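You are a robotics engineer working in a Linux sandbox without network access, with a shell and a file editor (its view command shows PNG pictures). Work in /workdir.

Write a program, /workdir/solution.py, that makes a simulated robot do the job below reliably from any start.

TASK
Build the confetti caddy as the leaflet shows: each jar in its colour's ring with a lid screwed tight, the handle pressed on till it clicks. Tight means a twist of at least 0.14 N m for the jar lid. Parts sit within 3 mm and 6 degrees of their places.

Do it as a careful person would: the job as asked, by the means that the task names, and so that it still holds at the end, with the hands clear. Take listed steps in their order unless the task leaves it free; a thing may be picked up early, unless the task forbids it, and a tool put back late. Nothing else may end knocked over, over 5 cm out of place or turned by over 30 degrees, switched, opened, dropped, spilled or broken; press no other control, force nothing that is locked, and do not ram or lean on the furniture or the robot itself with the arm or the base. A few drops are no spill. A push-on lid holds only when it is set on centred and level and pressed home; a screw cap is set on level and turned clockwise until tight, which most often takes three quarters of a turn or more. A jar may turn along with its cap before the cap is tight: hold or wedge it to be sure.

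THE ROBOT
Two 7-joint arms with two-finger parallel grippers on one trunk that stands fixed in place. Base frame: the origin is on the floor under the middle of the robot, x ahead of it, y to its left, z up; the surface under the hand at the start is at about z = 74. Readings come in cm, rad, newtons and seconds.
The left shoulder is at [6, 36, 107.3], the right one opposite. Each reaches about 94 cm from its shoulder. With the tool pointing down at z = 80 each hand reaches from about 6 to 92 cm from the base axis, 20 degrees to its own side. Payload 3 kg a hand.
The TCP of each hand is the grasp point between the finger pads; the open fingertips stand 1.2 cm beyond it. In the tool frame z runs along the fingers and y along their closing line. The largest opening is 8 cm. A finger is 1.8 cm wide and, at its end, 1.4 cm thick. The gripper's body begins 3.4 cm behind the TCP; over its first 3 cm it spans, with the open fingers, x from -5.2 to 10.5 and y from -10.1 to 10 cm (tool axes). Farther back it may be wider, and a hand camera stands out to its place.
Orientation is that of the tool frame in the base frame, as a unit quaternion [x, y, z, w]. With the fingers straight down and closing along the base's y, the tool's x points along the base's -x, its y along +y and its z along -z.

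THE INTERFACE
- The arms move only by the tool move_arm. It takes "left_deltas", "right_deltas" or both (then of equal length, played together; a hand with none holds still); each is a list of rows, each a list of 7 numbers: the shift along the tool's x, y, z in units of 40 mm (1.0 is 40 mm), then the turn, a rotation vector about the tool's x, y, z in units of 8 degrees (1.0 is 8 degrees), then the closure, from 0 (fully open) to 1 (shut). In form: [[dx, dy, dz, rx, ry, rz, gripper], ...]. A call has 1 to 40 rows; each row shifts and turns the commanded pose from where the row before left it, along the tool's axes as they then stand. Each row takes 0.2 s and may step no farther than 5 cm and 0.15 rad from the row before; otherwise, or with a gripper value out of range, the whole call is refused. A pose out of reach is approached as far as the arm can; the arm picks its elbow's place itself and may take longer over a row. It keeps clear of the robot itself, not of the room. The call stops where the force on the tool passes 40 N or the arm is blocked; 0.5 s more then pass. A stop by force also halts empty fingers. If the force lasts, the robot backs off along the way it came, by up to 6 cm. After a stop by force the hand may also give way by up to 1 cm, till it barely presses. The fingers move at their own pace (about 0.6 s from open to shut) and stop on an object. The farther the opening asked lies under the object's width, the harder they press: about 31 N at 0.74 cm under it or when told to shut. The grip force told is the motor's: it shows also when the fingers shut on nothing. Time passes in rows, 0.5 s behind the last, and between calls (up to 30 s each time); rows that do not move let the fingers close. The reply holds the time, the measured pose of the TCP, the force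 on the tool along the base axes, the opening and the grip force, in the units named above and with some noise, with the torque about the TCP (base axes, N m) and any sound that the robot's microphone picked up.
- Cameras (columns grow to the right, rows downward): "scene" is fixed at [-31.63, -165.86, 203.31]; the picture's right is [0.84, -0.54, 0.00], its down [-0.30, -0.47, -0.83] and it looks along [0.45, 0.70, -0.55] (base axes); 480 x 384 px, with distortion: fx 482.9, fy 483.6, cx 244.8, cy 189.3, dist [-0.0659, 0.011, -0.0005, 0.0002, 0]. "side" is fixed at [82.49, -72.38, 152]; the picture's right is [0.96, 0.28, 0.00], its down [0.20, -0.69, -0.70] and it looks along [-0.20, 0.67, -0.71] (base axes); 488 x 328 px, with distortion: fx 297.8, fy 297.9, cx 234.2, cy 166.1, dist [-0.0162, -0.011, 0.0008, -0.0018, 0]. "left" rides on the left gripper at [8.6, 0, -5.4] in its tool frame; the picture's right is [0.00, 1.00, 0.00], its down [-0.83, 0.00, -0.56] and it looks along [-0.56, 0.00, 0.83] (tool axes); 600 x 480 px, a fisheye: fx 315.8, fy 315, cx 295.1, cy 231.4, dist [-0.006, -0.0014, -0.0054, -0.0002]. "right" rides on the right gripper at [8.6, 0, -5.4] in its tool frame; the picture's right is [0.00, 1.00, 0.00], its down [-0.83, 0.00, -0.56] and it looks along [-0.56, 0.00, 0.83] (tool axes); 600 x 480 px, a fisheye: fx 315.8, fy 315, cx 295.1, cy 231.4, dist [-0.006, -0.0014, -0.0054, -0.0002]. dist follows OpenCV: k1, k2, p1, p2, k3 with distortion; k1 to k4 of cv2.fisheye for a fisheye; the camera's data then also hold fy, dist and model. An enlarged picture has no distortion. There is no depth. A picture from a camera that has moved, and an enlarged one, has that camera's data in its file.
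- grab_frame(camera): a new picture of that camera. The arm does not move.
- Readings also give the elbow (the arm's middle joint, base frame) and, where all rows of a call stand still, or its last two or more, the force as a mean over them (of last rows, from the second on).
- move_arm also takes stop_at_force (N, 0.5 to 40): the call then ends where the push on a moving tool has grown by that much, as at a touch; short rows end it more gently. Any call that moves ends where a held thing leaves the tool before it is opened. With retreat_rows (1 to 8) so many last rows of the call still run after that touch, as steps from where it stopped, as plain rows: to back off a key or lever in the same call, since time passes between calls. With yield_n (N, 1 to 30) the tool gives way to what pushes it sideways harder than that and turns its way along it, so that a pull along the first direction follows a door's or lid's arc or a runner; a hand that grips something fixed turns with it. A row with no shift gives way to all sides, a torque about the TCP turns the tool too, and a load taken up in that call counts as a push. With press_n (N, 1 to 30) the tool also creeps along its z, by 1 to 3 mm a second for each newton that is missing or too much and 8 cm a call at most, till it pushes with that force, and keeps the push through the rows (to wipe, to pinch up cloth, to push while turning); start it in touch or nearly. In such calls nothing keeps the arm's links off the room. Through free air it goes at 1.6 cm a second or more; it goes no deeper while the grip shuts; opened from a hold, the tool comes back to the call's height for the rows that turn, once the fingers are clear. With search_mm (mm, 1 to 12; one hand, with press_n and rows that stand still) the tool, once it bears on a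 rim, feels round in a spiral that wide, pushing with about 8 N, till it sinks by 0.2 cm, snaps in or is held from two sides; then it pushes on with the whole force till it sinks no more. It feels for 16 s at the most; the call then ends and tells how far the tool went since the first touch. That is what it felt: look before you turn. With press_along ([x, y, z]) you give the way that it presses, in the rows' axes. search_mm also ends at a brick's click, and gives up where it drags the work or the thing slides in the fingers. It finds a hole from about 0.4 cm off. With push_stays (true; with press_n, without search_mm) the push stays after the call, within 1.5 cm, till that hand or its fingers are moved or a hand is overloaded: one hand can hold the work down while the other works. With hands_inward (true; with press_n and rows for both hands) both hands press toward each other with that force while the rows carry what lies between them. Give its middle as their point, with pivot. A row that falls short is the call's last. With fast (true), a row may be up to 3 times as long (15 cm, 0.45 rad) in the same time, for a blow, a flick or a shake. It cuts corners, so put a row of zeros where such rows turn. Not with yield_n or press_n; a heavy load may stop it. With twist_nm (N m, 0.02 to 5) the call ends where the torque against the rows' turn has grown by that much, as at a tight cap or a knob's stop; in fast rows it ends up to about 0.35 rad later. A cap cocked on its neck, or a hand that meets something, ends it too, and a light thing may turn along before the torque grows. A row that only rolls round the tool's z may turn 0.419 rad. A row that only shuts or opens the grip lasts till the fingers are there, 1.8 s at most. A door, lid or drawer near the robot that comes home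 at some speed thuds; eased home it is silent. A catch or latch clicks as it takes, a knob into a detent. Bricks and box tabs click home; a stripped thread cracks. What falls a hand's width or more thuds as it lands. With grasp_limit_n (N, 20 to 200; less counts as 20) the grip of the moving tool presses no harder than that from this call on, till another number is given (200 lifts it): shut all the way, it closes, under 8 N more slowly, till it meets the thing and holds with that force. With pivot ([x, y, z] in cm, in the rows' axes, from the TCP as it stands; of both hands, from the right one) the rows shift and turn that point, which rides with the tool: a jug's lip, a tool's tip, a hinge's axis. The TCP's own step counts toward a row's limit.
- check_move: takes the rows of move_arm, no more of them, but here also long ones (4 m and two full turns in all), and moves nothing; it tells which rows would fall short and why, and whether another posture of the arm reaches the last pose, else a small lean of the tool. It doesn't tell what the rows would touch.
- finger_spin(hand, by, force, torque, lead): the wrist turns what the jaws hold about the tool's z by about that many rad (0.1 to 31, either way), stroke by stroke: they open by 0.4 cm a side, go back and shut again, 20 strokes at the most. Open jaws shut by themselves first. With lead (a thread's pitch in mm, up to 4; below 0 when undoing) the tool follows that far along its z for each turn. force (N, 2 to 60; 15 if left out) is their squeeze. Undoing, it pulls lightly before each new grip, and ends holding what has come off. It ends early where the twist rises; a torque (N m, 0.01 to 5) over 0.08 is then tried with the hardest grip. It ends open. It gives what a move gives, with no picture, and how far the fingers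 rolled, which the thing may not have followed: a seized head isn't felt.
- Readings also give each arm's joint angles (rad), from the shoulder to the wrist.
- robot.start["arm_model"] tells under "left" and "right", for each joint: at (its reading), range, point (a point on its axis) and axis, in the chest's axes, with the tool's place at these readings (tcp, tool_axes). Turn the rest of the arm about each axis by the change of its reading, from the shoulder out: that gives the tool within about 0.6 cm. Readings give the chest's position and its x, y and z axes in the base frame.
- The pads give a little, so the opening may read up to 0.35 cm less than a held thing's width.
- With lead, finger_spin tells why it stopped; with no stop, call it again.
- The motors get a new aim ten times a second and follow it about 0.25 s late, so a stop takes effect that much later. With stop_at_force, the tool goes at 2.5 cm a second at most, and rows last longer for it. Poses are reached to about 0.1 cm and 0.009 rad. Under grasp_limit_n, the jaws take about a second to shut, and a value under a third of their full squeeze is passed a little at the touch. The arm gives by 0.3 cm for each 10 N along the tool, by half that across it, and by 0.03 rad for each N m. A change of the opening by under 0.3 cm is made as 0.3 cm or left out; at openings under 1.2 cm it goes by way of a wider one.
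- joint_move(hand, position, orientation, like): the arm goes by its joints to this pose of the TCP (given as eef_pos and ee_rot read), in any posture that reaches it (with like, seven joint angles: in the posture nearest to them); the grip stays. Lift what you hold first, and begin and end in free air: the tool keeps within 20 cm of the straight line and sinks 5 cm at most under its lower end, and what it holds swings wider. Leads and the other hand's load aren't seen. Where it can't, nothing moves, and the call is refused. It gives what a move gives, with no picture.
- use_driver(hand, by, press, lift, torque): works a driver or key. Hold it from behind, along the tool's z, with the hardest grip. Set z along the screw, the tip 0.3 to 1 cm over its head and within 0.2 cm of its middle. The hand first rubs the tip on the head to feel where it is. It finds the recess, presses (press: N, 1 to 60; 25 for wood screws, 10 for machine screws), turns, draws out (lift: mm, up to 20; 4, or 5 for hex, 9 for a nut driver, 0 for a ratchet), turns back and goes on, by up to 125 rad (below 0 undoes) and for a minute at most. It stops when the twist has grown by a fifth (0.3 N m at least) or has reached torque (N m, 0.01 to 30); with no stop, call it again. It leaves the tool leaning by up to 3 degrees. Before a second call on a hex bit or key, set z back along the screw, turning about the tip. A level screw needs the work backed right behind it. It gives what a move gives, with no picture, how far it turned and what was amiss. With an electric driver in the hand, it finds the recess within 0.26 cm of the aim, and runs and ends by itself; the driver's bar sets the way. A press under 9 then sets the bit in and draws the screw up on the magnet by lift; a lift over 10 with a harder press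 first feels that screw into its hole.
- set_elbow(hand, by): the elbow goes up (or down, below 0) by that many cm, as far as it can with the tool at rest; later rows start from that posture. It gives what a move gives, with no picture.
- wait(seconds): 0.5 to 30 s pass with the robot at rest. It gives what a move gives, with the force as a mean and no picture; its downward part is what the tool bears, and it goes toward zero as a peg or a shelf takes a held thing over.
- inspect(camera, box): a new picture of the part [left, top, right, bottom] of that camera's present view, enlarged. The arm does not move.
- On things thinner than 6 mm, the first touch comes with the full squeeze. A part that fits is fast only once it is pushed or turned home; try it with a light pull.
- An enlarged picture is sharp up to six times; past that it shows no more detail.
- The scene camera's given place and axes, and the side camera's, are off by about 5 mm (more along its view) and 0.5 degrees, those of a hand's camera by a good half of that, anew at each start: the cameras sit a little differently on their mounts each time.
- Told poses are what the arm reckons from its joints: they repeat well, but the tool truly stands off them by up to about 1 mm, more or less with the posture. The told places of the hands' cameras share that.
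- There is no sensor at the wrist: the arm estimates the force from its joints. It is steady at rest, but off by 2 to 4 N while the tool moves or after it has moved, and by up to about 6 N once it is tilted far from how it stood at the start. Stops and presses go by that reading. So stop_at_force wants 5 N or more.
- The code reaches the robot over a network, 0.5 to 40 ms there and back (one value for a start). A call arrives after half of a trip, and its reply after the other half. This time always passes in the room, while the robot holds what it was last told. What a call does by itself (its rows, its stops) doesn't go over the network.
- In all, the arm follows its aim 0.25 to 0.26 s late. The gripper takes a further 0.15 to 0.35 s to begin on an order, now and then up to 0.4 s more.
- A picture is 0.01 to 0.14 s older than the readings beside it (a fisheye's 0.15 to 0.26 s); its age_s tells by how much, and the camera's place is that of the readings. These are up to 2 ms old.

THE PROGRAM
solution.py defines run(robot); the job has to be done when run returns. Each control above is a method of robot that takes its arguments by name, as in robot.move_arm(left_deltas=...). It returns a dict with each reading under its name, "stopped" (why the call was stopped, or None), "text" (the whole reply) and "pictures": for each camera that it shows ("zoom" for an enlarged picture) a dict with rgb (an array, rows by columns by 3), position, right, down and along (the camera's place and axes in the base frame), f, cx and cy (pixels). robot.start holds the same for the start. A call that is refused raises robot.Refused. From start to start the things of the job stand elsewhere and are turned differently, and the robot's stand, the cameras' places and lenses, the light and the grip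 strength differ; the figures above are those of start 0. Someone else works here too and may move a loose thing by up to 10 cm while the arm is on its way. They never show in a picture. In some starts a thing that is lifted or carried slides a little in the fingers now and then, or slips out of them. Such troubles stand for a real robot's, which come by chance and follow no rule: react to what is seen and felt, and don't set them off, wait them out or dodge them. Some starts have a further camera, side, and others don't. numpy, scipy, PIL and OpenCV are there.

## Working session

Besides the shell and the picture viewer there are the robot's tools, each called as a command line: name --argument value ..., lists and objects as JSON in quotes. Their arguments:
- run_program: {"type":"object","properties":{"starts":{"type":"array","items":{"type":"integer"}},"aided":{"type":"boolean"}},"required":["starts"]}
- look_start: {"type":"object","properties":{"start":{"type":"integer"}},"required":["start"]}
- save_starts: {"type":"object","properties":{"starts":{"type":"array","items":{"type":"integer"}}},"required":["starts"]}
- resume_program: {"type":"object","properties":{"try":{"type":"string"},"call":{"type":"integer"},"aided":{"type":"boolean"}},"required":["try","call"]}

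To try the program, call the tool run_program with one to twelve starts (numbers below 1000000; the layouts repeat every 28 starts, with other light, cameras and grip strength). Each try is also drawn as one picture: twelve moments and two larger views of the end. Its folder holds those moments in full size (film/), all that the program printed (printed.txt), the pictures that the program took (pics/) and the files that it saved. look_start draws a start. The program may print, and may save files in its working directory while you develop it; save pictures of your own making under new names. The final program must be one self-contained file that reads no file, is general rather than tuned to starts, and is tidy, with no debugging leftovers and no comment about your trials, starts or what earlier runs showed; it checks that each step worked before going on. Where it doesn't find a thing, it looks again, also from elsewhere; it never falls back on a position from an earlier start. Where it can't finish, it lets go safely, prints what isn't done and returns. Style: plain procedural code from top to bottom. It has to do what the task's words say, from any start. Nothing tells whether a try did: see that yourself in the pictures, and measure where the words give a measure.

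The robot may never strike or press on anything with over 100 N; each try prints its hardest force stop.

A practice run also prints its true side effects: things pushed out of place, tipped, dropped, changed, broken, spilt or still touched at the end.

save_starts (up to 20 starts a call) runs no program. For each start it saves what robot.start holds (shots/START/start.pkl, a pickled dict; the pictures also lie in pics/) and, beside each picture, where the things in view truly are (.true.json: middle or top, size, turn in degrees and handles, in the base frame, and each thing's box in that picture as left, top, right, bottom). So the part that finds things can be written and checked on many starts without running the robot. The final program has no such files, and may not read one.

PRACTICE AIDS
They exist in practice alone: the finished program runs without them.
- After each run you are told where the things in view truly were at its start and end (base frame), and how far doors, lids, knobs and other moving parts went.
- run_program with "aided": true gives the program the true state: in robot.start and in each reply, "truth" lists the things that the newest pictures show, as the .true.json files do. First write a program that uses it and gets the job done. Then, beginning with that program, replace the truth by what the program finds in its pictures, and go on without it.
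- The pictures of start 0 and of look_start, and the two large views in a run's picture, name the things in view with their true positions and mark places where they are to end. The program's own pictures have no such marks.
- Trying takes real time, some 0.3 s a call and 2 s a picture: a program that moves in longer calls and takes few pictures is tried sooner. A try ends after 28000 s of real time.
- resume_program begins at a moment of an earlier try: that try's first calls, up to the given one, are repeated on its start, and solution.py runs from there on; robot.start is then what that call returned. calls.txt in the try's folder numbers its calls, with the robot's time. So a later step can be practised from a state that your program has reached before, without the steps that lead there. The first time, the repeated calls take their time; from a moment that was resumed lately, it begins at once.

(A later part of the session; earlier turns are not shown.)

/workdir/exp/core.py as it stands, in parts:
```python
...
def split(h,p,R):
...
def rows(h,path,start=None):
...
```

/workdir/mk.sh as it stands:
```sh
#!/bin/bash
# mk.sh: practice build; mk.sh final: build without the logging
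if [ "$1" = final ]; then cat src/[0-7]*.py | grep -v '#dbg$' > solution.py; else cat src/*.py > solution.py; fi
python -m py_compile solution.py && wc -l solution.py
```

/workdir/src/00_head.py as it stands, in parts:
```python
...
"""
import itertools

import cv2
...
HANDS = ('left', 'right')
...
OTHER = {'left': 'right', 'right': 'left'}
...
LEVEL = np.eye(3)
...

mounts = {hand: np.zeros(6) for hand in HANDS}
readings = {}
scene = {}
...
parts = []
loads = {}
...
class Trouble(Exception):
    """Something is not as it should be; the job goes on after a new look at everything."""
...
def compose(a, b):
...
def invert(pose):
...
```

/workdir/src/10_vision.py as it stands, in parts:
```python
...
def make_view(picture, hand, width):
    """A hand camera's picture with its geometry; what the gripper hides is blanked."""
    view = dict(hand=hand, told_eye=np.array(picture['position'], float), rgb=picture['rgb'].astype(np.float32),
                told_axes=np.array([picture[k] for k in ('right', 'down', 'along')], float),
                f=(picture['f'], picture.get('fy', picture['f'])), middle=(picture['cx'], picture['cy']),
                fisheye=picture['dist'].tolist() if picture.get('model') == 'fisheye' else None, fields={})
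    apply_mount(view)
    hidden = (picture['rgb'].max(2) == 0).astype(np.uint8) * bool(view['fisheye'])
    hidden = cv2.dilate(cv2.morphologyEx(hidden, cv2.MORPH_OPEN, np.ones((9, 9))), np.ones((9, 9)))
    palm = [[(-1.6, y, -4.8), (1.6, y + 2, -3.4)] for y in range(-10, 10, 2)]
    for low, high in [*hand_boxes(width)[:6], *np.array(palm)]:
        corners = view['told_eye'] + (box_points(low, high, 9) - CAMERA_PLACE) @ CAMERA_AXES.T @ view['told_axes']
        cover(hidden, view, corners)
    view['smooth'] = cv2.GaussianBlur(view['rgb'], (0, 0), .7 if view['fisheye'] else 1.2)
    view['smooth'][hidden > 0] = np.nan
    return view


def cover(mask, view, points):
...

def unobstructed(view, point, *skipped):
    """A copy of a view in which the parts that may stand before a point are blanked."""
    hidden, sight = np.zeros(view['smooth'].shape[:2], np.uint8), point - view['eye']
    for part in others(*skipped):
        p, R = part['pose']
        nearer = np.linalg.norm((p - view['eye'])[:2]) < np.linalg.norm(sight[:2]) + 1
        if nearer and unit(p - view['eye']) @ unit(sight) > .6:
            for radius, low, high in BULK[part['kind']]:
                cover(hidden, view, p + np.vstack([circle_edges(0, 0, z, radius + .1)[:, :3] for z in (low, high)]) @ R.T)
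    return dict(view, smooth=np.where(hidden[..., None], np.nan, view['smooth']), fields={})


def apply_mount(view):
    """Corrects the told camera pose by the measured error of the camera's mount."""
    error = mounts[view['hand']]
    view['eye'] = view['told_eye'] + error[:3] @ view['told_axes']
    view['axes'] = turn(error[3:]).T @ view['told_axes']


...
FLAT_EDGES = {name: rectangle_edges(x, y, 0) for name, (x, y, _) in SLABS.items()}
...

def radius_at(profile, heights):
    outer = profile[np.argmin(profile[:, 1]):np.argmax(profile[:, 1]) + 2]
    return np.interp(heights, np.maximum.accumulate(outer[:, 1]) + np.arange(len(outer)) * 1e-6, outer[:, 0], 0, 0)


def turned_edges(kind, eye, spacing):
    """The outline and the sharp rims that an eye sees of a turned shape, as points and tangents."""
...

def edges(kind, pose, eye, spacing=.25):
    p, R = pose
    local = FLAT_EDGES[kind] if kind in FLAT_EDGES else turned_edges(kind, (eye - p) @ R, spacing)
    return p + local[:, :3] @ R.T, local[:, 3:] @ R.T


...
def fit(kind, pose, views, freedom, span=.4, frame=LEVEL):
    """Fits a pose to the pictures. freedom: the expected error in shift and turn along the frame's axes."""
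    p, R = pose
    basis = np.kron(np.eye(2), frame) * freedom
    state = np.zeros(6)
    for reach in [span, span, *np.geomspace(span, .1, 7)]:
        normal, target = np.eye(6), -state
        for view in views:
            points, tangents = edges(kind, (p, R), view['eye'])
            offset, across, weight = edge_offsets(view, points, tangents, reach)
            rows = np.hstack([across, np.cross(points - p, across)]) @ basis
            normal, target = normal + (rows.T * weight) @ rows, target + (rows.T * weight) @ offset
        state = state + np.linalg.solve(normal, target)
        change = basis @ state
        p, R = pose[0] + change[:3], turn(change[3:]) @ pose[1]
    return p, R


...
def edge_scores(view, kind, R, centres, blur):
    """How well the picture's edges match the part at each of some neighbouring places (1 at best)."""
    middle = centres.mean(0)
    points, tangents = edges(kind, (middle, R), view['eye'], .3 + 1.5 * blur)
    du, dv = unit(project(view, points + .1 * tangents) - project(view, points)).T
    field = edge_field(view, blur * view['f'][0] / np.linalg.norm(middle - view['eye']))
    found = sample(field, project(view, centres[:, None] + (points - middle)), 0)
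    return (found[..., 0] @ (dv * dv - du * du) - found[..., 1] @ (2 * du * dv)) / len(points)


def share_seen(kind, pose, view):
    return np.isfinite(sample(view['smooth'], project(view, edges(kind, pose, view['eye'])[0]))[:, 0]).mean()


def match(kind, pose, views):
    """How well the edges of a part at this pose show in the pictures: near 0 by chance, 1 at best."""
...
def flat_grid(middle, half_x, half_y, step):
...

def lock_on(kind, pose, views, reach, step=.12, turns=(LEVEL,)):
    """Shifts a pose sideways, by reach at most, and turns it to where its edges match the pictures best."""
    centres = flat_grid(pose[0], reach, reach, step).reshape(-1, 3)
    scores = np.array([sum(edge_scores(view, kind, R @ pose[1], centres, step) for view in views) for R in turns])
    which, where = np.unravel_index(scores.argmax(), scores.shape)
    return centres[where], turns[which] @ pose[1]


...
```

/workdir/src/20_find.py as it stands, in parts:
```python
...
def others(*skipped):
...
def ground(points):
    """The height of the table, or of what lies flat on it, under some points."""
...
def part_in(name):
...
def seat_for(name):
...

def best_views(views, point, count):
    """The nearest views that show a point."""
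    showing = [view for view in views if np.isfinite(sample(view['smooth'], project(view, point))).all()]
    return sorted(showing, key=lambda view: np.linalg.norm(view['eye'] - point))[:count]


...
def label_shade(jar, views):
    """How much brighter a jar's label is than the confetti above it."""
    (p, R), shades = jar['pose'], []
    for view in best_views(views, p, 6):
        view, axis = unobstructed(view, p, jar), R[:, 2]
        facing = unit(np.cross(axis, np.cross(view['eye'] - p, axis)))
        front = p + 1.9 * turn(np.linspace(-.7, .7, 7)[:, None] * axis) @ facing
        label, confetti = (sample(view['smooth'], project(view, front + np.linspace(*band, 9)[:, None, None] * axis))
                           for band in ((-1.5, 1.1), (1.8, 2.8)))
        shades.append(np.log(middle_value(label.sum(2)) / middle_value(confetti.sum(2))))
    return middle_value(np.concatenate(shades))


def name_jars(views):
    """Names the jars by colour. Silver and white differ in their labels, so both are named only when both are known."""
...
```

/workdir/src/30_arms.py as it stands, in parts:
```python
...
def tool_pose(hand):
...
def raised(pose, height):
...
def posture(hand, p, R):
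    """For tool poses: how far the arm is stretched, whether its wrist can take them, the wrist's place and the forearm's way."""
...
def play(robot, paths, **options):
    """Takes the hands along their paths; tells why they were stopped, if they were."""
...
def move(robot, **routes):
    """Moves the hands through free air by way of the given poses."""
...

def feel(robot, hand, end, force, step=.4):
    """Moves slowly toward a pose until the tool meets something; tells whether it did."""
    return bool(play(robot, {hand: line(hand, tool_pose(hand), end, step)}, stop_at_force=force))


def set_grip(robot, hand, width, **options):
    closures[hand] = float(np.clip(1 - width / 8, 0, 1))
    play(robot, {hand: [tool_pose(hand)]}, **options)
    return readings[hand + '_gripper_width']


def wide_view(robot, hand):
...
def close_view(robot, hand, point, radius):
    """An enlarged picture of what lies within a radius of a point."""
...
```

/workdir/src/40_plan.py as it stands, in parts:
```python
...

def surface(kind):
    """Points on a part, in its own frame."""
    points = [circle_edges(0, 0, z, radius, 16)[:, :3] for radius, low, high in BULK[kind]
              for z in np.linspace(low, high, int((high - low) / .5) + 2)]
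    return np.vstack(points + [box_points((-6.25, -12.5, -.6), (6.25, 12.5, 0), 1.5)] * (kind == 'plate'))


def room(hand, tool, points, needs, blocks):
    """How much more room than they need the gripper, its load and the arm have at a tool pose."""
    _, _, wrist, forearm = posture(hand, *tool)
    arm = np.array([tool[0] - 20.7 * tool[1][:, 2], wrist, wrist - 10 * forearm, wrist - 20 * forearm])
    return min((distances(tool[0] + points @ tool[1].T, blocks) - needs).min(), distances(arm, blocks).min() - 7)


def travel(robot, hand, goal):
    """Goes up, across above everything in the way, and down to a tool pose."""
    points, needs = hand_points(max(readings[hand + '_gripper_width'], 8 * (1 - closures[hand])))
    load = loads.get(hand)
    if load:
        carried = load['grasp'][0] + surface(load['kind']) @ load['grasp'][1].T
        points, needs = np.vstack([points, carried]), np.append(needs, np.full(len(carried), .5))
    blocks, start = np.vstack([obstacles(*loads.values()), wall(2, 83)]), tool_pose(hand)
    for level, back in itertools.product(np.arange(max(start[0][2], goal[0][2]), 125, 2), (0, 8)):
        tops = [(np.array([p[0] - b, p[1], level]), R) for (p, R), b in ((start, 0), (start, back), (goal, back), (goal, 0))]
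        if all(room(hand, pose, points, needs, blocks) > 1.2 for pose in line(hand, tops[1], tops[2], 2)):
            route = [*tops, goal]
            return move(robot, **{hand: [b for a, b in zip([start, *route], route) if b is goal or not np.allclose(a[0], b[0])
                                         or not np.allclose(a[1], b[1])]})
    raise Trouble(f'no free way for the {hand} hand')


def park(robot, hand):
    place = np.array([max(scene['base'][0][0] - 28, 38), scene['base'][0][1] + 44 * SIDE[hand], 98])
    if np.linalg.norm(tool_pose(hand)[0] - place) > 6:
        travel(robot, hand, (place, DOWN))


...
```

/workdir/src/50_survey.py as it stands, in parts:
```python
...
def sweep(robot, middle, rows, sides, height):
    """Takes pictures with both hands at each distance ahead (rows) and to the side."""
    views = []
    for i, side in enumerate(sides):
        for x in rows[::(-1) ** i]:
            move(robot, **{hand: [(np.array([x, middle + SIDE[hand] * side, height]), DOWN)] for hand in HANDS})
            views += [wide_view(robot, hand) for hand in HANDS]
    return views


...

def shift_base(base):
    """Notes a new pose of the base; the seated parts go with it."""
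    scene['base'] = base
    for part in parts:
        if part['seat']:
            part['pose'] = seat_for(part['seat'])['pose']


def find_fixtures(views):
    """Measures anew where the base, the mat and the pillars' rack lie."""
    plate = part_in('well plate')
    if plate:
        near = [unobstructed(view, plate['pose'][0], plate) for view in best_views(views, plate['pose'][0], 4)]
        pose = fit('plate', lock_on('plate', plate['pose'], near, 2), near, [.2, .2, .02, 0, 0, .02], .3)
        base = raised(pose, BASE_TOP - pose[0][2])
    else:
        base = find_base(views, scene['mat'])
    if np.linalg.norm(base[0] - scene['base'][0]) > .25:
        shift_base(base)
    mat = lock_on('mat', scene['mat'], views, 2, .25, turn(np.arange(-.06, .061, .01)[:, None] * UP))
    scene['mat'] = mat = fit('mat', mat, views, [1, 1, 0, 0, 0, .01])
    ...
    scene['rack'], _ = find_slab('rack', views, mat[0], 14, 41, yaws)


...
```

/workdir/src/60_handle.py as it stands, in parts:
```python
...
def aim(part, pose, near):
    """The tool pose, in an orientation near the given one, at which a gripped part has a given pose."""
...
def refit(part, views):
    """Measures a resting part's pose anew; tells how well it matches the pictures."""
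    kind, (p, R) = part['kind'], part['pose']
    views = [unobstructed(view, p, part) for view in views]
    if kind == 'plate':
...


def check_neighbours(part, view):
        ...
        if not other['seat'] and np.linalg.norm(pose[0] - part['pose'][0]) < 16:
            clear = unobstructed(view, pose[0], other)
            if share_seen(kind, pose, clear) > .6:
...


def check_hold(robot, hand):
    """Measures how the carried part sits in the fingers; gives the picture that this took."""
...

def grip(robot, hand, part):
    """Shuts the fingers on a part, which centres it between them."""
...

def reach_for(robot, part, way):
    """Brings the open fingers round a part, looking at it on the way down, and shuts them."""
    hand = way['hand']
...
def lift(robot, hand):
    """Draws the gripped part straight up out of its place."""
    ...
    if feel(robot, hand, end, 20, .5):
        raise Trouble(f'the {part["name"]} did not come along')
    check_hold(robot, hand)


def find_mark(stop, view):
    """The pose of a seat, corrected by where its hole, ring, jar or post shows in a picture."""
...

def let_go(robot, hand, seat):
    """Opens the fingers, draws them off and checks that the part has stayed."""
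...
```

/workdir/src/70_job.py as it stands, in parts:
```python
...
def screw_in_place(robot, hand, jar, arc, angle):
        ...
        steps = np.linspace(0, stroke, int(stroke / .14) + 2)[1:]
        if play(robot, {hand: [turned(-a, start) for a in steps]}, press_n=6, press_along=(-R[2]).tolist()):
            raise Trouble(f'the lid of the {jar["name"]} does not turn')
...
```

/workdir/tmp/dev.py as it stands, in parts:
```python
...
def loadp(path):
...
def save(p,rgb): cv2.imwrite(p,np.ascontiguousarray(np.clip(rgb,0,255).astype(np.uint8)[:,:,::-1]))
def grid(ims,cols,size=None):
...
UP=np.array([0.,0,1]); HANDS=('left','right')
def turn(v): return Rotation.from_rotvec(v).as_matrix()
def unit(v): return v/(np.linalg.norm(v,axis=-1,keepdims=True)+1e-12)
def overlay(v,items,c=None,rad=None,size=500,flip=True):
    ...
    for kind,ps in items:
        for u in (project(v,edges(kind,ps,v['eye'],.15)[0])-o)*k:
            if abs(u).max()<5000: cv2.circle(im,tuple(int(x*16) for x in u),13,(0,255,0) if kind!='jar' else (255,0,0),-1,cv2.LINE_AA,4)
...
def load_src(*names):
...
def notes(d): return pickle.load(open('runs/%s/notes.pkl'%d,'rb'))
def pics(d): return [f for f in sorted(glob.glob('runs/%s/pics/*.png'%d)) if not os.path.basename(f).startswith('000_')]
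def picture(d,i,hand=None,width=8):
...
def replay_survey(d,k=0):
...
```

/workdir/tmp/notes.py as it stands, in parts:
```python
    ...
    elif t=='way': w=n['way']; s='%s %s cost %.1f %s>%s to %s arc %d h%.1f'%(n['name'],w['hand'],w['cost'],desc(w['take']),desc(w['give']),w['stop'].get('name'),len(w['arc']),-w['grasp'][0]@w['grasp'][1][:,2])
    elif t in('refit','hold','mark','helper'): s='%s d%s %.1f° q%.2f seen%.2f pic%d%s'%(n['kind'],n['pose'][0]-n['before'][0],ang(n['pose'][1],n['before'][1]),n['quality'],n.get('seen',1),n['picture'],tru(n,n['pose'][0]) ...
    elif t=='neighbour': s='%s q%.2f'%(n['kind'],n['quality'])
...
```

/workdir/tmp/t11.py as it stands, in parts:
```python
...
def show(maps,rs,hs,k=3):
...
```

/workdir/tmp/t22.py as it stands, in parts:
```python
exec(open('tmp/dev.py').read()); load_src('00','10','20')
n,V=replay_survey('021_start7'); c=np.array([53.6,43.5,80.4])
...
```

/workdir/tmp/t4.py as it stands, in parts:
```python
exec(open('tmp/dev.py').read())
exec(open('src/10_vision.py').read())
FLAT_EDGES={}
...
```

```bash
cd /workdir && python - <<'EOF'
s=open('src/00_head.py').read()
s=s.replace("import itertools\n","import functools\nimport itertools\n")
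open('src/00_head.py','w').write(s)

s=open('src/40_plan.py').read()
sf=s[s.index("def surface(kind):"):s.index("def room(")]
s=s.replace(sf,'')
s=s.replace('''def travel(robot, hand, goal):
    """Goes up, across above everything in the way, and down to a tool pose."""
''','''def travel(robot, hand, goal):
    """Goes up, across above everything in the way, and down to a tool pose."""
    raise_elbow(robot, hand)
''')
s=s.replace("max(scene['base'][0][0] - 28, 38), scene['base'][0][1] + 44","max(scene['base'][0][0] - 24, 46), scene['base'][0][1] + 46")
open('src/40_plan.py','w').write(s)

s=open('src/30_arms.py').read()
s=s.replace('''def feel(robot''','''def raise_elbow(robot, hand):
    """Keeps the shoulder from drifting into a flipped posture, in which the arm cannot reach across."""
    if abs(readings[hand + '_joint angles'][2]) > .6:
        readings.update(robot.set_elbow(hand=hand, by=20))


def feel(robot''')
open('src/30_arms.py','w').write(s)

s=open('src/10_vision.py').read()
old=s[s.index("def unobstructed("):s.index("def apply_mount")]
s=s.replace(old,'')
s=s.replace("fields={})\n    apply_mount","floor=0, fields={})\n    apply_mount")
s=s.replace('''def edges(kind, pose, eye, spacing=.25):
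    p, R = pose
    local = FLAT_EDGES[kind] if kind in FLAT_EDGES else turned_edges(kind, (eye - p) @ R, spacing)
    return p + local[:, :3] @ R.T, local[:, 3:] @ R.T
''','''def edges(kind, pose, view, spacing=.25):
    """The edges of a part that a view should show; what is sunk into a hole is left out."""
    p, R = pose
    local = FLAT_EDGES[kind] if kind in FLAT_EDGES else turned_edges(kind, (view['eye'] - p) @ R, spacing)
    points, tangents = p + local[:, :3] @ R.T, local[:, 3:] @ R.T
    shown = points[:, 2] > min(view['floor'], p[2]) - .3
    return points[shown], tangents[shown]
''')
s=s.replace("edges(kind, (p, R), view['eye'])","edges(kind, (p, R), view)").replace("edges(kind, (middle, R), view['eye'],","edges(kind, (middle, R), view,").replace("edges(kind, pose, view['eye'])[0]","edges(kind, pose, view)[0]")
s=s.replace("def radius_at(",'@functools.cache\n'+sf+"def radius_at(")
open('src/10_vision.py','w').write(s)

s=open('src/20_find.py').read()
s=s.replace('''def best_views(''','''def unobstructed(view, kind, point, *skipped):
    """A copy of a view of something at a point, in which the parts that may stand before it are blanked."""
    hidden, sight = np.zeros(view['smooth'].shape[:2], np.uint8), point - view['eye']
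    floor = point[2] if kind in FLAT_EDGES else min(ground(point), point[2])
    for part in others(*skipped):
        p, R = part['pose']
        points = p + surface(part['kind']) @ R.T
        points = points[(points[:, 2] > floor) & (unit(points - view['eye']) @ view['axes'][2] > .3)]
        before = kind in FLAT_EDGES or np.linalg.norm((p - view['eye'])[:2]) < np.linalg.norm(sight[:2]) + 1
        if before and len(points):
            if part['kind'] == 'plate' and p[2] < floor + .5:
                points = points[points[:, 2] > p[2] + .1] if p[2] + 2 > floor else points[:1]
            cover(hidden, view, points)
    hidden = cv2.dilate(hidden, np.ones((5, 5)))
    return dict(view, smooth=np.where(hidden[..., None], np.nan, view['smooth']), floor=floor, fields={})


def best_views(''')
s=s.replace("""        points = points[(points[:, 2] > floor) & (unit(points - view['eye']) @ view['axes'][2] > .3)]
        before = kind in FLAT_EDGES or np.linalg.norm((p - view['eye'])[:2]) < np.linalg.norm(sight[:2]) + 1
        if before and len(points):
            if part['kind'] == 'plate' and p[2] < floor + .5:
                points = points[points[:, 2] > p[2] + .1] if p[2] + 2 > floor else points[:1]
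            cover(hidden, view, points)
""","""        points = points[(points[:, 2] > floor + .15) & (unit(points - view['eye']) @ view['axes'][2] > .3)]
        if len(points) and (kind in FLAT_EDGES or np.linalg.norm((p - view['eye'])[:2]) < np.linalg.norm(sight[:2]) + 1):
            cover(hidden, view, points)
""")
s=s.replace("unobstructed(view, p, jar)","unobstructed(view, 'jar', p, jar)")
open('src/20_find.py','w').write(s)

s=open('src/50_survey.py').read()
s=s.replace("""        for x in rows[::(-1) ** i]:
""","""        for x in rows[::(-1) ** i]:
            for hand in HANDS:
                raise_elbow(robot, hand)
""")
old=s[s.index("def shift_base"):s.index("    mat = lock_on('mat'")]
new='''def track_caddy(views, reach):
    """Measures anew where the base lies, or the plate on it; the seated parts go with it. Tells whether it shows."""
    plate = part_in('well plate')
    kind, pose = ('plate', plate['pose']) if plate else ('base', scene['base'])
    views = [unobstructed(view, kind, pose[0]) for view in views]
    found = lock_on(kind, pose, views, reach, .15, turn(np.arange(-4, 5)[:, None] * reach / 70 * UP))
    found = fit(kind, found, views, [.2, .2, .15, 0, 0, .015], .25)
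    quality = match(kind, found, views)
    note('caddy', kind=kind, before=pose, pose=found, quality=quality, seen=share_seen(kind, found, views[0]))  #dbg
    if quality > .3:
        scene['base'] = raised(found, scene['base'][0][2] - pose[0][2])
        for part in parts:
            part['pose'] = seat_for(part['seat'])['pose'] if part['seat'] else part['pose']
    return quality > .3


def find_fixtures(views):
    """Measures anew where the caddy, the mat and the pillars' rack lie."""
    near = best_views(views, scene['base'][0], 4)
    if not track_caddy(near, 2) and not track_caddy(near, 10):
        raise Trouble('the caddy is not where it was')
'''
s=s.replace(old,new)
open('src/50_survey.py','w').write(s)

s=open('src/60_handle.py').read()
s=s.replace("unobstructed(view, p, part)","unobstructed(view, kind, p, part)").replace("unobstructed(view, pose[0], other)","unobstructed(view, kind, pose[0], other)")
old=s[s.index("def find_mark("):s.index("def let_go(")]
new='''def find_seat(robot, hand, name, view):
    """The pose of a seat as seen from where the hand is: by the whole caddy first, then by its hole, ring or jar."""
    if not track_caddy([wide_view(robot, hand)], .8):
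        raise Trouble('the caddy is not where it was')
    seat = seat_for(name)
    (p, R), mark = seat['pose'], seat['mark']
    if mark in MARK_HEIGHTS:
        pose = np.append(p[:2], scene['base'][0][2] + MARK_HEIGHTS[mark]), R
        view = unobstructed(view, mark, pose[0], part_in(name.replace('lid', 'jar')))
        found = fit(mark, lock_on(mark, pose, [view], .25, .06), [view], [.1, .1, .02, 0, 0, 0], .15)
        note('mark', kind=mark, before=pose, pose=found, quality=match(mark, found, [view]), seen=share_seen(mark, found, view))  #dbg
        if match(mark, found, [view]) > .3:
            p = np.append(found[0][:2], p[2])
    return p, R


def sink(robot, hand, height, stop):
    """Lowers the tool until what it holds bears; where that is above the given height, feels for the way in."""
    left = lambda: tool_pose(hand)[0][2] - height
    push = lambda force: feel(robot, hand, raised(tool_pose(hand), -left() - .6), force, .2)
    push(7)
    note('touch', name=stop.get('name'), left=left())  #dbg
    for twist in (.01, -.02, .03, -.04) * (stop['mark'] not in (None, 'jar')):
        if left() > .4:
            push(12)
        p, R = tool_pose(hand)
        if left() > max(stop['depth'] - .45, .4):
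            play(robot, {hand: [(p, R)] * 10}, search_mm=3, press_n=12, press_along=(-R[2]).tolist())
        elif left() > .4:
            play(robot, {hand: [(p + .3 * UP, R), (p + .3 * UP, turn(UP * twist) @ R)]})
        else:
            break
        push(7)
        note('search', name=stop.get('name'), left=left())  #dbg
    return left()


def set_down(robot, hand, stop, near):
    """Brings the carried part to a seat or a rest and lowers it until it bears there."""
    part, pose = loads[hand], stop['pose']
    travel(robot, hand, raised(aim(part, pose, near), stop['depth'] + 2.5))
    view = check_hold(robot, hand)
    if stop['mark']:
        pose = find_seat(robot, hand, stop['name'], view)
    goal = aim(part, pose, near)
    move(robot, **{hand: [raised(goal, stop['depth'] + 2), raised(goal, stop['depth'] + .6)]})
    left = sink(robot, hand, goal[0][2], stop)
    part['pose'] = compose(tool_pose(hand), part['grasp'])
    if stop['mark'] and abs(left) > 1.5:
        raise Trouble(f'the {part["name"]} did not go home')


'''
s=s.replace(old,new)
open('src/60_handle.py','w').write(s)
s=open('src/00_head.py').read()
s=s.replace("""
mounts = {""","""MARK_HEIGHTS = {'pin hole': 0, 'ring': 3.6, 'tool hole': 3.6, 'jar': 4.4}

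mounts = {""")
open('src/00_head.py','w').write(s)
EOF
sed -i "s/in('refit','hold','mark','helper')/in('refit','hold','mark','helper','caddy')/" tmp/notes.py; sed -i "s/edges(kind,ps,v\['eye'\],.15)/edges(kind,ps,v,.15)/" tmp/dev.py; ./mk.sh
cat > tmp/t23.py <<'EOF'
exec(open('tmp/dev.py').read()); load_src('00','10','20','30','40','50','60')
n,V=replay_survey('022_start7'); 
def note(tag,**k): print(tag,k['pose'][0]-k['before'][0],k['quality'],k['seen'])
find_fixtures(V); name_jars(V); print([p['name'] for p in parts])
for p in parts[:5]: refit(p,best_views(V,p['pose'][0],2))
EOF
python tmp/t23.py
```

```text
1385 solution.py
caddy [-0.041 -0.048  0.014] 0.8505430446835015 1.0
['plate', 'scoop', 'pen', 'pink jar', 'blue jar', 'green jar', 'gold jar', 'white jar', 'silver jar', 'lid', 'lid', 'lid', 'lid', 'lid', 'lid', 'handle', 'pillar', 'pillar', 'pillar', 'pillar']
refit [ 0.02   0.01  -0.074] 0.9050354361534119 1.0
refit [ 0.049 -0.028 -0.008] 0.7604159169726902 1.0
refit [0.034 0.014 0.008] 0.7819652557373047 1.0
refit [-0.029 -0.001  0.03 ] 0.6541839838027954 1.0
refit [-0.055  0.003  0.013] 0.6553179775233746 0.9033816425120773
```

run_program --starts '[7,0]' --aided true

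```text
start 7: the program ran to its end; ended at 219 s after 144 calls; force stops 0; side effects: caddy plate is still touched; picture: runs/024_start7/film.png
truly, at the start (base frame, cm): wooden pillar middle [60.9, 43.8, 77.5], turned -90.0 degrees; wooden pillar middle [60.9, 38.6, 77.5], turned -90.0 degrees; wooden pillar middle [60.9, 33.4, 77.5], turned -90.0 degrees; wooden pillar middle [81.0, 19.1, 77.2], turned 134.0 degrees; well plate middle [74.4, 35.0, 77.4], turned -90.0 degrees; white confetti jar middle [61.3, -11.9, 79.2], turned 105.0 degrees; gold confetti jar middle [73.5, -13.1, 79.2], turned -119.0 degrees; silver confetti jar middle [77.1, -32.8, 79.2], turned 180.0 degrees; pink confetti jar middle [70.4, -34.9, 79.2], turned 136.0 degrees; blue confetti jar middle [81.3, -10.7, 79.2], turned -39.0 degrees; green confetti jar middle [66.4, -25.0, 79.2], turned 101.0 degrees; confetti scoop middle [53.6, 37.5, 80.0], turned -90.0 degrees; picker pen middle [53.6, 43.5, 80.4], turned -90.0 degrees; jar lid middle [47.2, -13.3, 74.7], turned -87.0 degrees; jar lid middle [54.5, -26.7, 75.5], turned -153.0 degrees; jar lid middle [53.6, -31.9, 75.5], turned 90.0 degrees
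truly, at the end (base frame, cm): wooden pillar middle [64.6, 16.3, 78.1], turned 46.0 degrees; wooden pillar middle [64.7, -5.1, 78.1], turned -13.0 degrees; wooden pillar middle [73.5, 15.5, 78.1], turned 0.0 degrees; wooden pillar middle [73.7, -4.1, 78.1], turned 105.0 degrees; well plate middle [69.2, 5.6, 87.9], turned -90.0 degrees; white confetti jar middle [61.3, -11.9, 79.2], turned 105.0 degrees; gold confetti jar middle [73.5, -13.1, 79.2], turned -119.0 degrees; silver confetti jar middle [77.1, -32.8, 79.2], turned 180.0 degrees; pink confetti jar middle [70.4, -34.9, 79.2], turned 136.0 degrees; blue confetti jar middle [81.3, -10.7, 79.2], turned -39.0 degrees; green confetti jar middle [66.4, -25.0, 79.2], turned 101.0 degrees; confetti scoop middle [53.6, 37.5, 80.0], turned -90.0 degrees; picker pen middle [53.6, 43.5, 80.4], turned -90.0 degrees; jar lid middle [47.2, -13.3, 74.7], turned -87.0 degrees; jar lid middle [54.5, -26.7, 75.5], turned -153.0 degrees; jar lid middle [53.6, -31.9, 75.5], turned 90.0 degrees
the caddy is not where it was
left: ['well plate', 'pink jar'] sim 219 real 264 calls 144

start 0: the program ran to its end; ended at 230 s after 145 calls; force stops 0; side effects: caddy plate is still touched; picture: runs/024_start0/film.png
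truly, at the start (base frame, cm): wooden pillar middle [65.9, 38.8, 77.5], turned -90.0 degrees; wooden pillar middle [65.9, 33.6, 77.5], turned -90.0 degrees; wooden pillar middle [70.0, 27.2, 77.2], turned -11.0 degrees; wooden pillar middle [55.7, 28.5, 77.2], turned -165.0 degrees; well plate middle [79.4, 30.0, 77.4], turned -90.0 degrees; white confetti jar middle [85.3, -27.4, 79.2], turned 1.0 degrees; gold confetti jar middle [64.4, -23.0, 79.2], turned 134.0 degrees; silver confetti jar middle [81.9, -34.4, 79.2], turned 155.0 degrees; pink confetti jar middle [74.0, -40.2, 79.2], turned 82.0 degrees; blue confetti jar middle [73.7, -22.8, 79.2], turned -34.0 degrees; green confetti jar middle [74.0, -31.9, 79.2], turned -22.0 degrees; confetti scoop middle [58.6, 32.5, 80.0], turned -90.0 degrees; picker pen middle [58.6, 38.5, 80.4], turned -90.0 degrees; jar lid middle [52.0, -22.9, 74.7], turned -107.0 degrees; jar lid middle [60.4, -29.8, 75.5], turned -172.0 degrees; jar lid middle [58.6, -36.9, 75.5], turned 90.0 degrees
truly, at the end (base frame, cm): wooden pillar middle [69.4, 11.2, 78.1], turned 45.0 degrees; wooden pillar middle [78.4, 10.3, 78.1], turned 75.0 degrees; wooden pillar middle [78.3, -9.3, 78.1], turned 123.0 degrees; wooden pillar middle [69.3, -10.2, 78.1], turned 46.0 degrees; well plate middle [74.1, 0.5, 87.9], turned -90.0 degrees; white confetti jar middle [85.3, -27.4, 79.2], turned 1.0 degrees; gold confetti jar middle [64.4, -23.0, 79.2], turned 134.0 degrees; silver confetti jar middle [81.9, -34.4, 79.2], turned 155.0 degrees; pink confetti jar middle [74.0, -40.2, 79.2], turned 82.0 degrees; blue confetti jar middle [73.7, -22.8, 79.2], turned -34.0 degrees; green confetti jar middle [74.0, -31.9, 79.2], turned -22.0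 degrees; confetti scoop middle [58.6, 32.5, 80.0], turned -90.0 degrees; picker pen middle [58.6, 38.5, 80.4], turned -90.0 degrees; jar lid middle [52.0, -22.9, 74.7], turned -107.0 degrees; jar lid middle [60.4, -29.8, 75.5], turned -172.0 degrees; jar lid middle [58.6, -36.9, 75.5], turned 90.0 degrees
the caddy is not where it was
left: ['well plate', 'pink jar'] sim 230 real 246 calls 145
```

```bash
cd /workdir && for d in 024_start7 024_start0; do python tmp/notes.py $d 0 200 caddy,mark,touch,search | cut -c1-110; done; cat > tmp/show.py <<'EOF'
# show.py run size picture[:note index] ... : pictures with the fitted model of the notes that used them
exec(open('tmp/dev.py').read()); load_src('00','10','20')
d=sys.argv[1]; size=int(sys.argv[2]); N=notes(d); mounts.update([n for n in N if n['tag']=='survey'][0]['mounts']); ims=[]
for i in map(int,sys.argv[3:]):
    f=pics(d)[i-1]; c=int(os.path.basename(f)[:-4].split('_')[0]); pic=loadp(f)
    tools={}
    for n in N:
        if n['tag']=='move' and n['call']<=c: tools.update(n['tools'])
    hand=min(tools,key=lambda h:np.linalg.norm(tools[h][0]-pic['position']))
    v=make_view(pic,hand,8)
    ims.append(overlay(v,[(n['kind'],n['pose']) for n in N if n.get('picture')==i and 'kind' in n and n['tag']!='neighbour'],size=size))
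save('tmp/m.png',grid(ims,min(len(ims),max(1,1400//size))))
EOF
python tmp/show.py 024_start7 600 $(python tmp/notes.py 024_start7 0 200 caddy | tail -1 | sed 's/.*pic\([0-9]*\).*/\1/')
```

```text
50 55s caddy base d[ 0.01 -0.01 -0.08] 0.0° q0.87 seen1.00 pic28
65 90s caddy base d[-0.08 -0.1  -0.05] 0.0° q0.97 seen0.49 pic34
65 90s mark pin hole d[ 0.04  0.02 -0.  ] 0.0° q0.96 seen1.00 pic34
67 93s touch pillar 1 left 0.86
70 114s search pillar 1 left 0.10
87 138s caddy base d[0.28 0.07 0.07] 0.0° q0.97 seen0.56 pic41
87 138s mark pin hole d[-0.02  0.05  0.  ] 0.0° q0.97 seen1.00 pic41
89 142s touch pillar 2 left 0.00
106 167s caddy base d[-0.12  0.15  0.05] 0.0° q0.85 seen0.37 pic48
106 167s mark pin hole d[0.   0.04 0.  ] 0.0° q0.97 seen1.00 pic48
108 171s touch pillar 3 left 0.01
125 195s caddy base d[ 0.13 -0.09 -0.07] 0.0° q0.95 seen0.41 pic55
125 195s mark pin hole d[-0.01  0.03 -0.  ] 0.0° q0.97 seen1.00 pic55
127 199s touch pillar 4 left 0.05
144 219s caddy base d[-0.09  0.87 -0.01] 0.0° q0.30 seen0.16 pic62
47 51s caddy base d[-0.07 -0.01  0.1 ] 0.0° q0.89 seen1.00 pic28
63 96s caddy base d[ 0.1  -0.05 -0.06] 0.0° q0.60 seen0.31 pic34
63 96s mark pin hole d[-0.04  0.    0.  ] 0.0° q1.01 seen0.96 pic34
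65 101s touch pillar 1 left 0.04
82 126s caddy base d[-0.09 -0.   -0.11] 0.0° q0.98 seen0.49 pic41
82 126s mark pin hole d[0.01 0.02 0.  ] 0.0° q0.97 seen1.00 pic41
84 130s touch pillar 2 left 0.11
103 165s caddy base d[0.1  0.07 0.07] 0.0° q0.78 seen0.33 pic48
103 165s mark pin hole d[-0.01  0.03  0.  ] 0.0° q0.97 seen1.00 pic48
105 169s touch pillar 3 left 0.99
108 176s search pillar 3 left 0.09
126 205s caddy base d[-0.1  -0.12 -0.06] 0.0° q0.95 seen0.42 pic55
126 205s mark pin hole d[ 0.01 -0.   -0.  ] 0.0° q0.98 seen1.00 pic55
128 210s touch pillar 4 left 0.09
145 229s caddy base d[-0.19  0.76  0.  ] 0.0° q0.28 seen0.16 pic62
```

View /workdir/tmp/m.png

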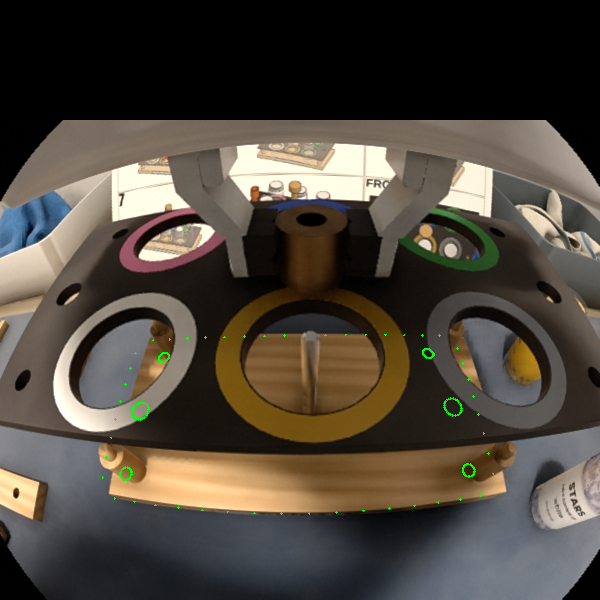

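```bash
cd /workdir && cat > tmp/txt.py <<'EOF'
import pickle,re,sys
N=pickle.load(open('/workdir/runs/%s/notes.pkl'%sys.argv[1],'rb'))
for n in N:
    if n['tag']=='move' and int(sys.argv[2])<=n['call']<=int(sys.argv[3]):
        h=list(n['ends'])[0]; o='left' if h=='right' else 'right'
        print(n['call'],n['time'],(n['stopped'] or '')[15:75],[l.replace(h+'_','') for l in n['text'].split('\n') if not re.match('%s|chest|time|%s_(joint|elbow|ee_rot|grasp|wrist)|%s joints|stopped'%(o,h,h),l)])
EOF
python tmp/txt.py 024_start7 66 71; python tmp/txt.py 024_start0 104 108; python tmp/notes.py 024_start7 50 75 hold,refit,way;  python tmp/notes.py 024_start0 88 110 hold,refit,way
```

```text
66 91.5  ['eef_pos: [73.37, -4.21, 80.49]', 'ft_force: [0.9, 0.9, -0.2]', 'gripper_width: 1.51']
67 93.6 8 (left hand): the force on the tool changed by as much as w ['eef_pos: [73.32, -4.26, 79.9]', 'ft_force: [0.8, 1.2, -0.2]', 'gripper_width: 1.5']
68 95.4 6 (left hand): the force on the tool changed by as much as w ['eef_pos: [73.4, -4.27, 79.84]', 'ft_force: [1.2, 1.2, -0.7]', 'gripper_width: 1.5']
69 113.0  ['eef_pos: [73.66, -4.08, 79.13]', 'ft_force: [-3.7, 2.0, 8.7]', 'mean force: [-0.08, 1.5, 7.84]', 'gripper_width: 1.51', 'the left tool went since the first touch: [0.28, 0.16, -0.04]']
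70 114.4 4 (left hand): the force on the tool changed by as much as w ['eef_pos: [73.67, -4.11, 79.14]', 'ft_force: [2.2, 1.3, 0.2]', 'gripper_width: 1.51']
71 115.5  ['eef_pos: [73.75, -4.03, 79.13]', 'ft_force: [2.2, 0.9, -0.7]', 'mean force: [1.91, 0.89, -0.31]', 'gripper_width: 2.81']
104 167.1  ['eef_pos: [69.45, -10.22, 80.56]', 'ft_force: [0.3, -3.3, 1.1]', 'gripper_width: 1.48']
105 169.2 8 (right hand): the force on the tool changed by as much as  ['eef_pos: [69.48, -10.18, 80.04]', 'ft_force: [3.6, -3.3, -0.7]', 'gripper_width: 1.52']
106 170.8 5 (right hand): the force on the tool changed by as much as  ['eef_pos: [69.49, -10.16, 80.03]', 'ft_force: [1.9, -1.8, -1.4]', 'gripper_width: 1.52']
107 175.0 10 (right hand): it sank and bears again, or is held from tw ['eef_pos: [69.32, -10.27, 79.14]', 'ft_force: [0.4, -1.9, 1.7]', 'mean force: [0.64, -1.89, 6.05]', 'gripper_width: 1.52', 'the right tool went since the first touch: [-0.16, -0.08, -0.89]']
108 176.3 4 (right hand): the force on the tool changed by as much as  ['eef_pos: [69.32, -10.27, 79.14]', 'ft_force: [-0.1, -1.5, 1.5]', 'gripper_width: 1.52']
50 55s way pillar left cost 1.7 15/0>15/-29 to pillar 1 arc 2 h1.1
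55 77s refit pillar d[-0.08 -0.07  0.  ] 0.0° q0.64 seen1.00 pic30 err[-0.07  0.03  0.05]
57 78s refit pillar d[ 0.02 -0.03  0.02] 0.0° q0.67 seen1.00 pic31 err[-0.05 -0.    0.07]
62 87s hold pillar d[ 0.01 -0.03  0.04] 0.3° q0.78 seen0.68 pic32 err[-0.11 -0.    0.1 ]
64 90s hold pillar d[-0.02  0.   -0.03] 0.2° q0.81 seen0.68 pic33 err[-0.04  0.05  0.06]
73 116s refit pillar d[ 0.13 -0.06  0.02] 0.2° q0.70 seen1.00 pic35 err[ 0.12 -0.03  0.09]
73 116s way pillar left cost 0.3 7/-90>7/0 to pillar 2 arc 7 h1.1
93 149s refit pillar d[0.16 0.07 0.  ] 0.0° q0.74 seen1.00 pic44 err[ 0.13 -0.01 -0.01]
95 150s refit pillar d[-0.01  0.01  0.01] 0.0° q0.76 seen1.00 pic45 err[ 0.12 -0.   -0.  ]
100 158s hold pillar d[ 0.02 -0.05  0.01] 0.5° q0.79 seen0.62 pic46 err[ 0.11 -0.03  0.06]
102 165s hold pillar d[0.11 0.01 0.08] 0.3° q0.73 seen0.62 pic47 err[-0.05 -0.02  0.12]
```

```bash
cd /workdir && python - <<'EOF'
s=open('src/10_vision.py').read()
s=s.replace('''def lock_on(kind, pose, views, reach, step=.12, turns=(LEVEL,)):
    """Shifts a pose sideways, by reach at most, and turns it to where its edges match the pictures best."""
    centres = flat_grid(pose[0], reach, reach, step).reshape(-1, 3)
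''','''def lock_on(kind, pose, views, reach, step=.12, turns=(LEVEL,), frame=LEVEL):
    """Shifts a pose along a frame's x and y, by reach at most, and turns it to where its edges match the pictures best."""
    centres = pose[0] + flat_grid(0, reach, reach, step).reshape(-1, 3) @ frame.T
''')
open('src/10_vision.py','w').write(s)

s=open('src/60_handle.py').read()
old=s[s.index("def check_hold("):s.index("def grip(")]
new='''def check_hold(robot, hand, doubt=.08):
    """Measures how the carried part sits in the fingers; a new pose must match better by doubt. Gives the picture."""
    part, tool = loads[hand], tool_pose(hand)
    kind, pose = part['kind'], compose(tool, part['grasp'])
    if readings[hand + '_gripper_width'] < part['width'] - .6:
        raise Trouble(f'the {part["name"]} has left the fingers')
    views = [close_view(robot, hand, pose[0] - UP * 2, 14 if kind == 'plate' else 7)]
    if kind == 'plate':
        near = fit(kind, pose, views, [.1, .1, .15, .03, .03, .05], .4, pose[1])
        far = fit(kind, pose, views, [.3, .3, .5, .1, .1, .1], 1, pose[1])
    else:
        near = fit(kind, pose, views, [.06, .05, .06, .01, .02, .01], .2, tool[1])
        pitches = turn(np.arange(-8, 9)[:, None] * .06 * tool[1][:, 1])
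        far = lock_on(kind, pose, views, 1.8, .12, pitches, tool[1][:, [0, 2, 1]])
        far = fit(kind, far, views, [.3, .05, .3, .01, .08, .01], .3, tool[1])
    qualities = [match(kind, choice, views) for choice in (pose, near, far)]
    best = np.argmax(np.subtract(qualities, [0, doubt, doubt + .1]))
    part['pose'] = (pose, near, far)[best]
    note('hold', kind=kind, before=pose, pose=part['pose'], quality=qualities[best], seen=share_seen(kind, pose, views[0]), tool=tool, all=qualities)  #dbg
    if qualities[best] < .2:
        raise Trouble(f'the {part["name"]} does not sit in the fingers as it should')
    part['grasp'] = compose(invert(tool), part['pose'])
    return views[0]


'''
s=s.replace(old,new)
s=s.replace("""        raise Trouble(f'the {part["name"]} did not come along')
    check_hold(robot, hand)""","""        raise Trouble(f'the {part["name"]} did not come along')
    check_hold(robot, hand, -.03)""")
s=s.replace('''    if not track_caddy([wide_view(robot, hand)], .8):
        raise Trouble('the caddy is not where it was')
    seat = seat_for(name)''','''    if name != 'well plate':
        look_at_caddy(robot, hand)
    seat = seat_for(name)''')
s=s.replace('''def find_seat(''','''def look_at_caddy(robot, hand):
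    if not track_caddy([wide_view(robot, hand)], .8):
        raise Trouble('the caddy is not where it was')


def find_seat(''')
s=s.replace("""        if left() > .4:
            push(12)
        p, R = tool_pose(hand)
        if left() > max(stop['depth'] - .45, .4):
            play(robot, {hand: [(p, R)] * 10}, search_mm=3, press_n=12, press_along=(-R[2]).tolist())
        elif left() > .4:
            play(robot, {hand: [(p + .3 * UP, R), (p + .3 * UP, turn(UP * twist) @ R)]})
        else:
            break
        push(7)
""","""        if left() < .4:
            break
        press(robot, hand, 10)
        p, R = tool_pose(hand)
        if left() > max(stop['depth'] - .45, .4):
            press(robot, hand, 12, search_mm=3)
        elif left() > .4:
            play(robot, {hand: [(p + .3 * UP, R), (p + .3 * UP, turn(UP * twist) @ R)]})
        push(7)
""")
s=s.replace("""        reach_for(robot, part, way)
        lift(""","""        if way['stop'].get('name') == 'well plate':
            # The plate will hide the base, so the base is measured beforehand from the same posture.
            park(robot, OTHER[way['hand']])
            travel(robot, way['hand'], (way['stop']['pose'][0] + UP * (way['stop']['depth'] + 4.3), way['give']))
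            look_at_caddy(robot, way['hand'])
        reach_for(robot, part, way)
        lift(""")
s=s.replace("""        pose = find_seat(robot, hand, stop['name'], view)
""","""        pose = find_seat(robot, hand, stop['name'], view)
""")
open('src/60_handle.py','w').write(s)
s=open('src/30_arms.py').read()
s=s.replace('''def set_grip(''','''def press(robot, hand, force, path=None, **options):
    """Pushes straight down with a steady force, at rest or along a path."""
    pose = tool_pose(hand)
    return play(robot, {hand: path or [pose] * 8}, press_n=force, press_along=(-pose[1][2]).tolist(), **options)


def set_grip(''')
open('src/30_arms.py','w').write(s)
s=open('src/70_job.py').read()
s=s.replace("play(robot, {hand: [turned(-a, start) for a in steps]}, press_n=6, press_along=(-R[2]).tolist())","press(robot, hand, 6, [turned(-a, start) for a in steps])")
open('src/70_job.py','w').write(s)
EOF
sed -i "s/tru(n,n\['pose'\]\[0\]))/tru(n,n['pose'][0]))+(' %s'%np.array(n['all']) if 'all' in n else '')/" tmp/notes.py; ./mk.sh
```

```text
1406 solution.py
```

run_program --starts '[7,0]' --aided true

```text
start 7: the program ran to its end; ended at 520 s after 307 calls; force stops 0; side effects: caddy lid4 is still touched; picture: runs/025_start7/film.png
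truly, at the start (base frame, cm): wooden pillar middle [60.9, 43.8, 77.5], turned -90.0 degrees; wooden pillar middle [60.9, 38.6, 77.5], turned -90.0 degrees; wooden pillar middle [60.9, 33.4, 77.5], turned -90.0 degrees; wooden pillar middle [81.0, 19.1, 77.2], turned 134.0 degrees; well plate middle [74.4, 35.0, 77.4], turned -90.0 degrees; white confetti jar middle [61.3, -11.9, 79.2], turned 105.0 degrees; gold confetti jar middle [73.5, -13.1, 79.2], turned -119.0 degrees; silver confetti jar middle [77.1, -32.8, 79.2], turned 180.0 degrees; pink confetti jar middle [70.4, -34.9, 79.2], turned 136.0 degrees; blue confetti jar middle [81.3, -10.7, 79.2], turned -39.0 degrees; green confetti jar middle [66.4, -25.0, 79.2], turned 101.0 degrees; confetti scoop middle [53.6, 37.5, 80.0], turned -90.0 degrees; picker pen middle [53.6, 43.5, 80.4], turned -90.0 degrees; jar lid middle [47.2, -13.3, 74.7], turned -87.0 degrees; jar lid middle [54.5, -26.7, 75.5], turned -153.0 degrees; jar lid middle [53.6, -31.9, 75.5], turned 90.0 degrees
truly, at the end (base frame, cm): wooden pillar middle [64.3, 16.2, 78.1], turned 46.0 degrees; wooden pillar middle [64.2, -5.2, 78.1], turned -13.0 degrees; wooden pillar middle [73.3, 15.2, 78.1], turned 0.0 degrees; wooden pillar middle [73.2, -4.3, 78.1], turned 104.0 degrees; well plate middle [68.8, 5.4, 81.0], turned -90.0 degrees; white confetti jar middle [65.5, 11.6, 81.0], turned 104.0 degrees; gold confetti jar middle [65.5, 5.5, 81.0], turned -75.0 degrees; silver confetti jar middle [65.5, -0.8, 81.0], turned -136.0 degrees; pink confetti jar middle [54.8, 2.8, 94.8], turned -99.0 degrees; blue confetti jar middle [72.2, 5.5, 81.0], turned 6.0 degrees; green confetti jar middle [72.2, -0.8, 81.0], turned 142.0 degrees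; confetti scoop middle [53.6, 37.5, 80.0], turned -90.0 degrees; picker pen middle [53.6, 43.5, 80.4], turned -90.0 degrees; jar lid middle [47.2, -13.3, 74.7], turned -87.0 degrees; jar lid middle [54.5, -26.7, 75.5], turned -153.0 degrees; jar lid middle [53.6, -31.9, 75.5], turned 90.0 degrees
the right arm did not get to its aim
left: ['pink jar', 'pink lid'] sim 520 real 676 calls 307

start 0: the program ran to its end; ended at 88 s after 59 calls; force stops 0; side effects: caddy pillar2 is still touched; picture: runs/025_start0/film.png
truly, at the start (base frame, cm): wooden pillar middle [65.9, 38.8, 77.5], turned -90.0 degrees; wooden pillar middle [65.9, 33.6, 77.5], turned -90.0 degrees; wooden pillar middle [70.0, 27.2, 77.2], turned -11.0 degrees; wooden pillar middle [55.7, 28.5, 77.2], turned -165.0 degrees; well plate middle [79.4, 30.0, 77.4], turned -90.0 degrees; white confetti jar middle [85.3, -27.4, 79.2], turned 1.0 degrees; gold confetti jar middle [64.4, -23.0, 79.2], turned 134.0 degrees; silver confetti jar middle [81.9, -34.4, 79.2], turned 155.0 degrees; pink confetti jar middle [74.0, -40.2, 79.2], turned 82.0 degrees; blue confetti jar middle [73.7, -22.8, 79.2], turned -34.0 degrees; green confetti jar middle [74.0, -31.9, 79.2], turned -22.0 degrees; confetti scoop middle [58.6, 32.5, 80.0], turned -90.0 degrees; picker pen middle [58.6, 38.5, 80.4], turned -90.0 degrees; jar lid middle [52.0, -22.9, 74.7], turned -107.0 degrees; jar lid middle [60.4, -29.8, 75.5], turned -172.0 degrees; jar lid middle [58.6, -36.9, 75.5], turned 90.0 degrees
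truly, at the end (base frame, cm): wooden pillar middle [65.9, 38.8, 77.5], turned -90.0 degrees; wooden pillar middle [65.9, 33.6, 77.5], turned -90.0 degrees; wooden pillar middle [70.0, 27.3, 82.3], turned -12.0 degrees; wooden pillar middle [55.7, 28.5, 77.2], turned -165.0 degrees; well plate middle [79.4, 30.0, 77.4], turned -90.0 degrees; white confetti jar middle [85.3, -27.4, 79.2], turned 1.0 degrees; gold confetti jar middle [64.4, -23.0, 79.2], turned 134.0 degrees; silver confetti jar middle [81.9, -34.4, 79.2], turned 155.0 degrees; pink confetti jar middle [74.0, -40.2, 79.2], turned 82.0 degrees; blue confetti jar middle [73.7, -22.8, 79.2], turned -34.0 degrees; green confetti jar middle [74.0, -31.9, 79.2], turned -22.0 degrees; confetti scoop middle [58.6, 32.5, 80.0], turned -90.0 degrees; picker pen middle [58.6, 38.5, 80.4], turned -90.0 degrees; jar lid middle [52.0, -22.9, 74.7], turned -107.0 degrees; jar lid middle [60.4, -29.8, 75.5], turned -172.0 degrees; jar lid middle [58.6, -36.9, 75.5], turned 90.0 degrees
the pillar does not sit in the fingers as it should
left: ['pillar 1', 'pillar 2'] sim 88 real 112 calls 59
```

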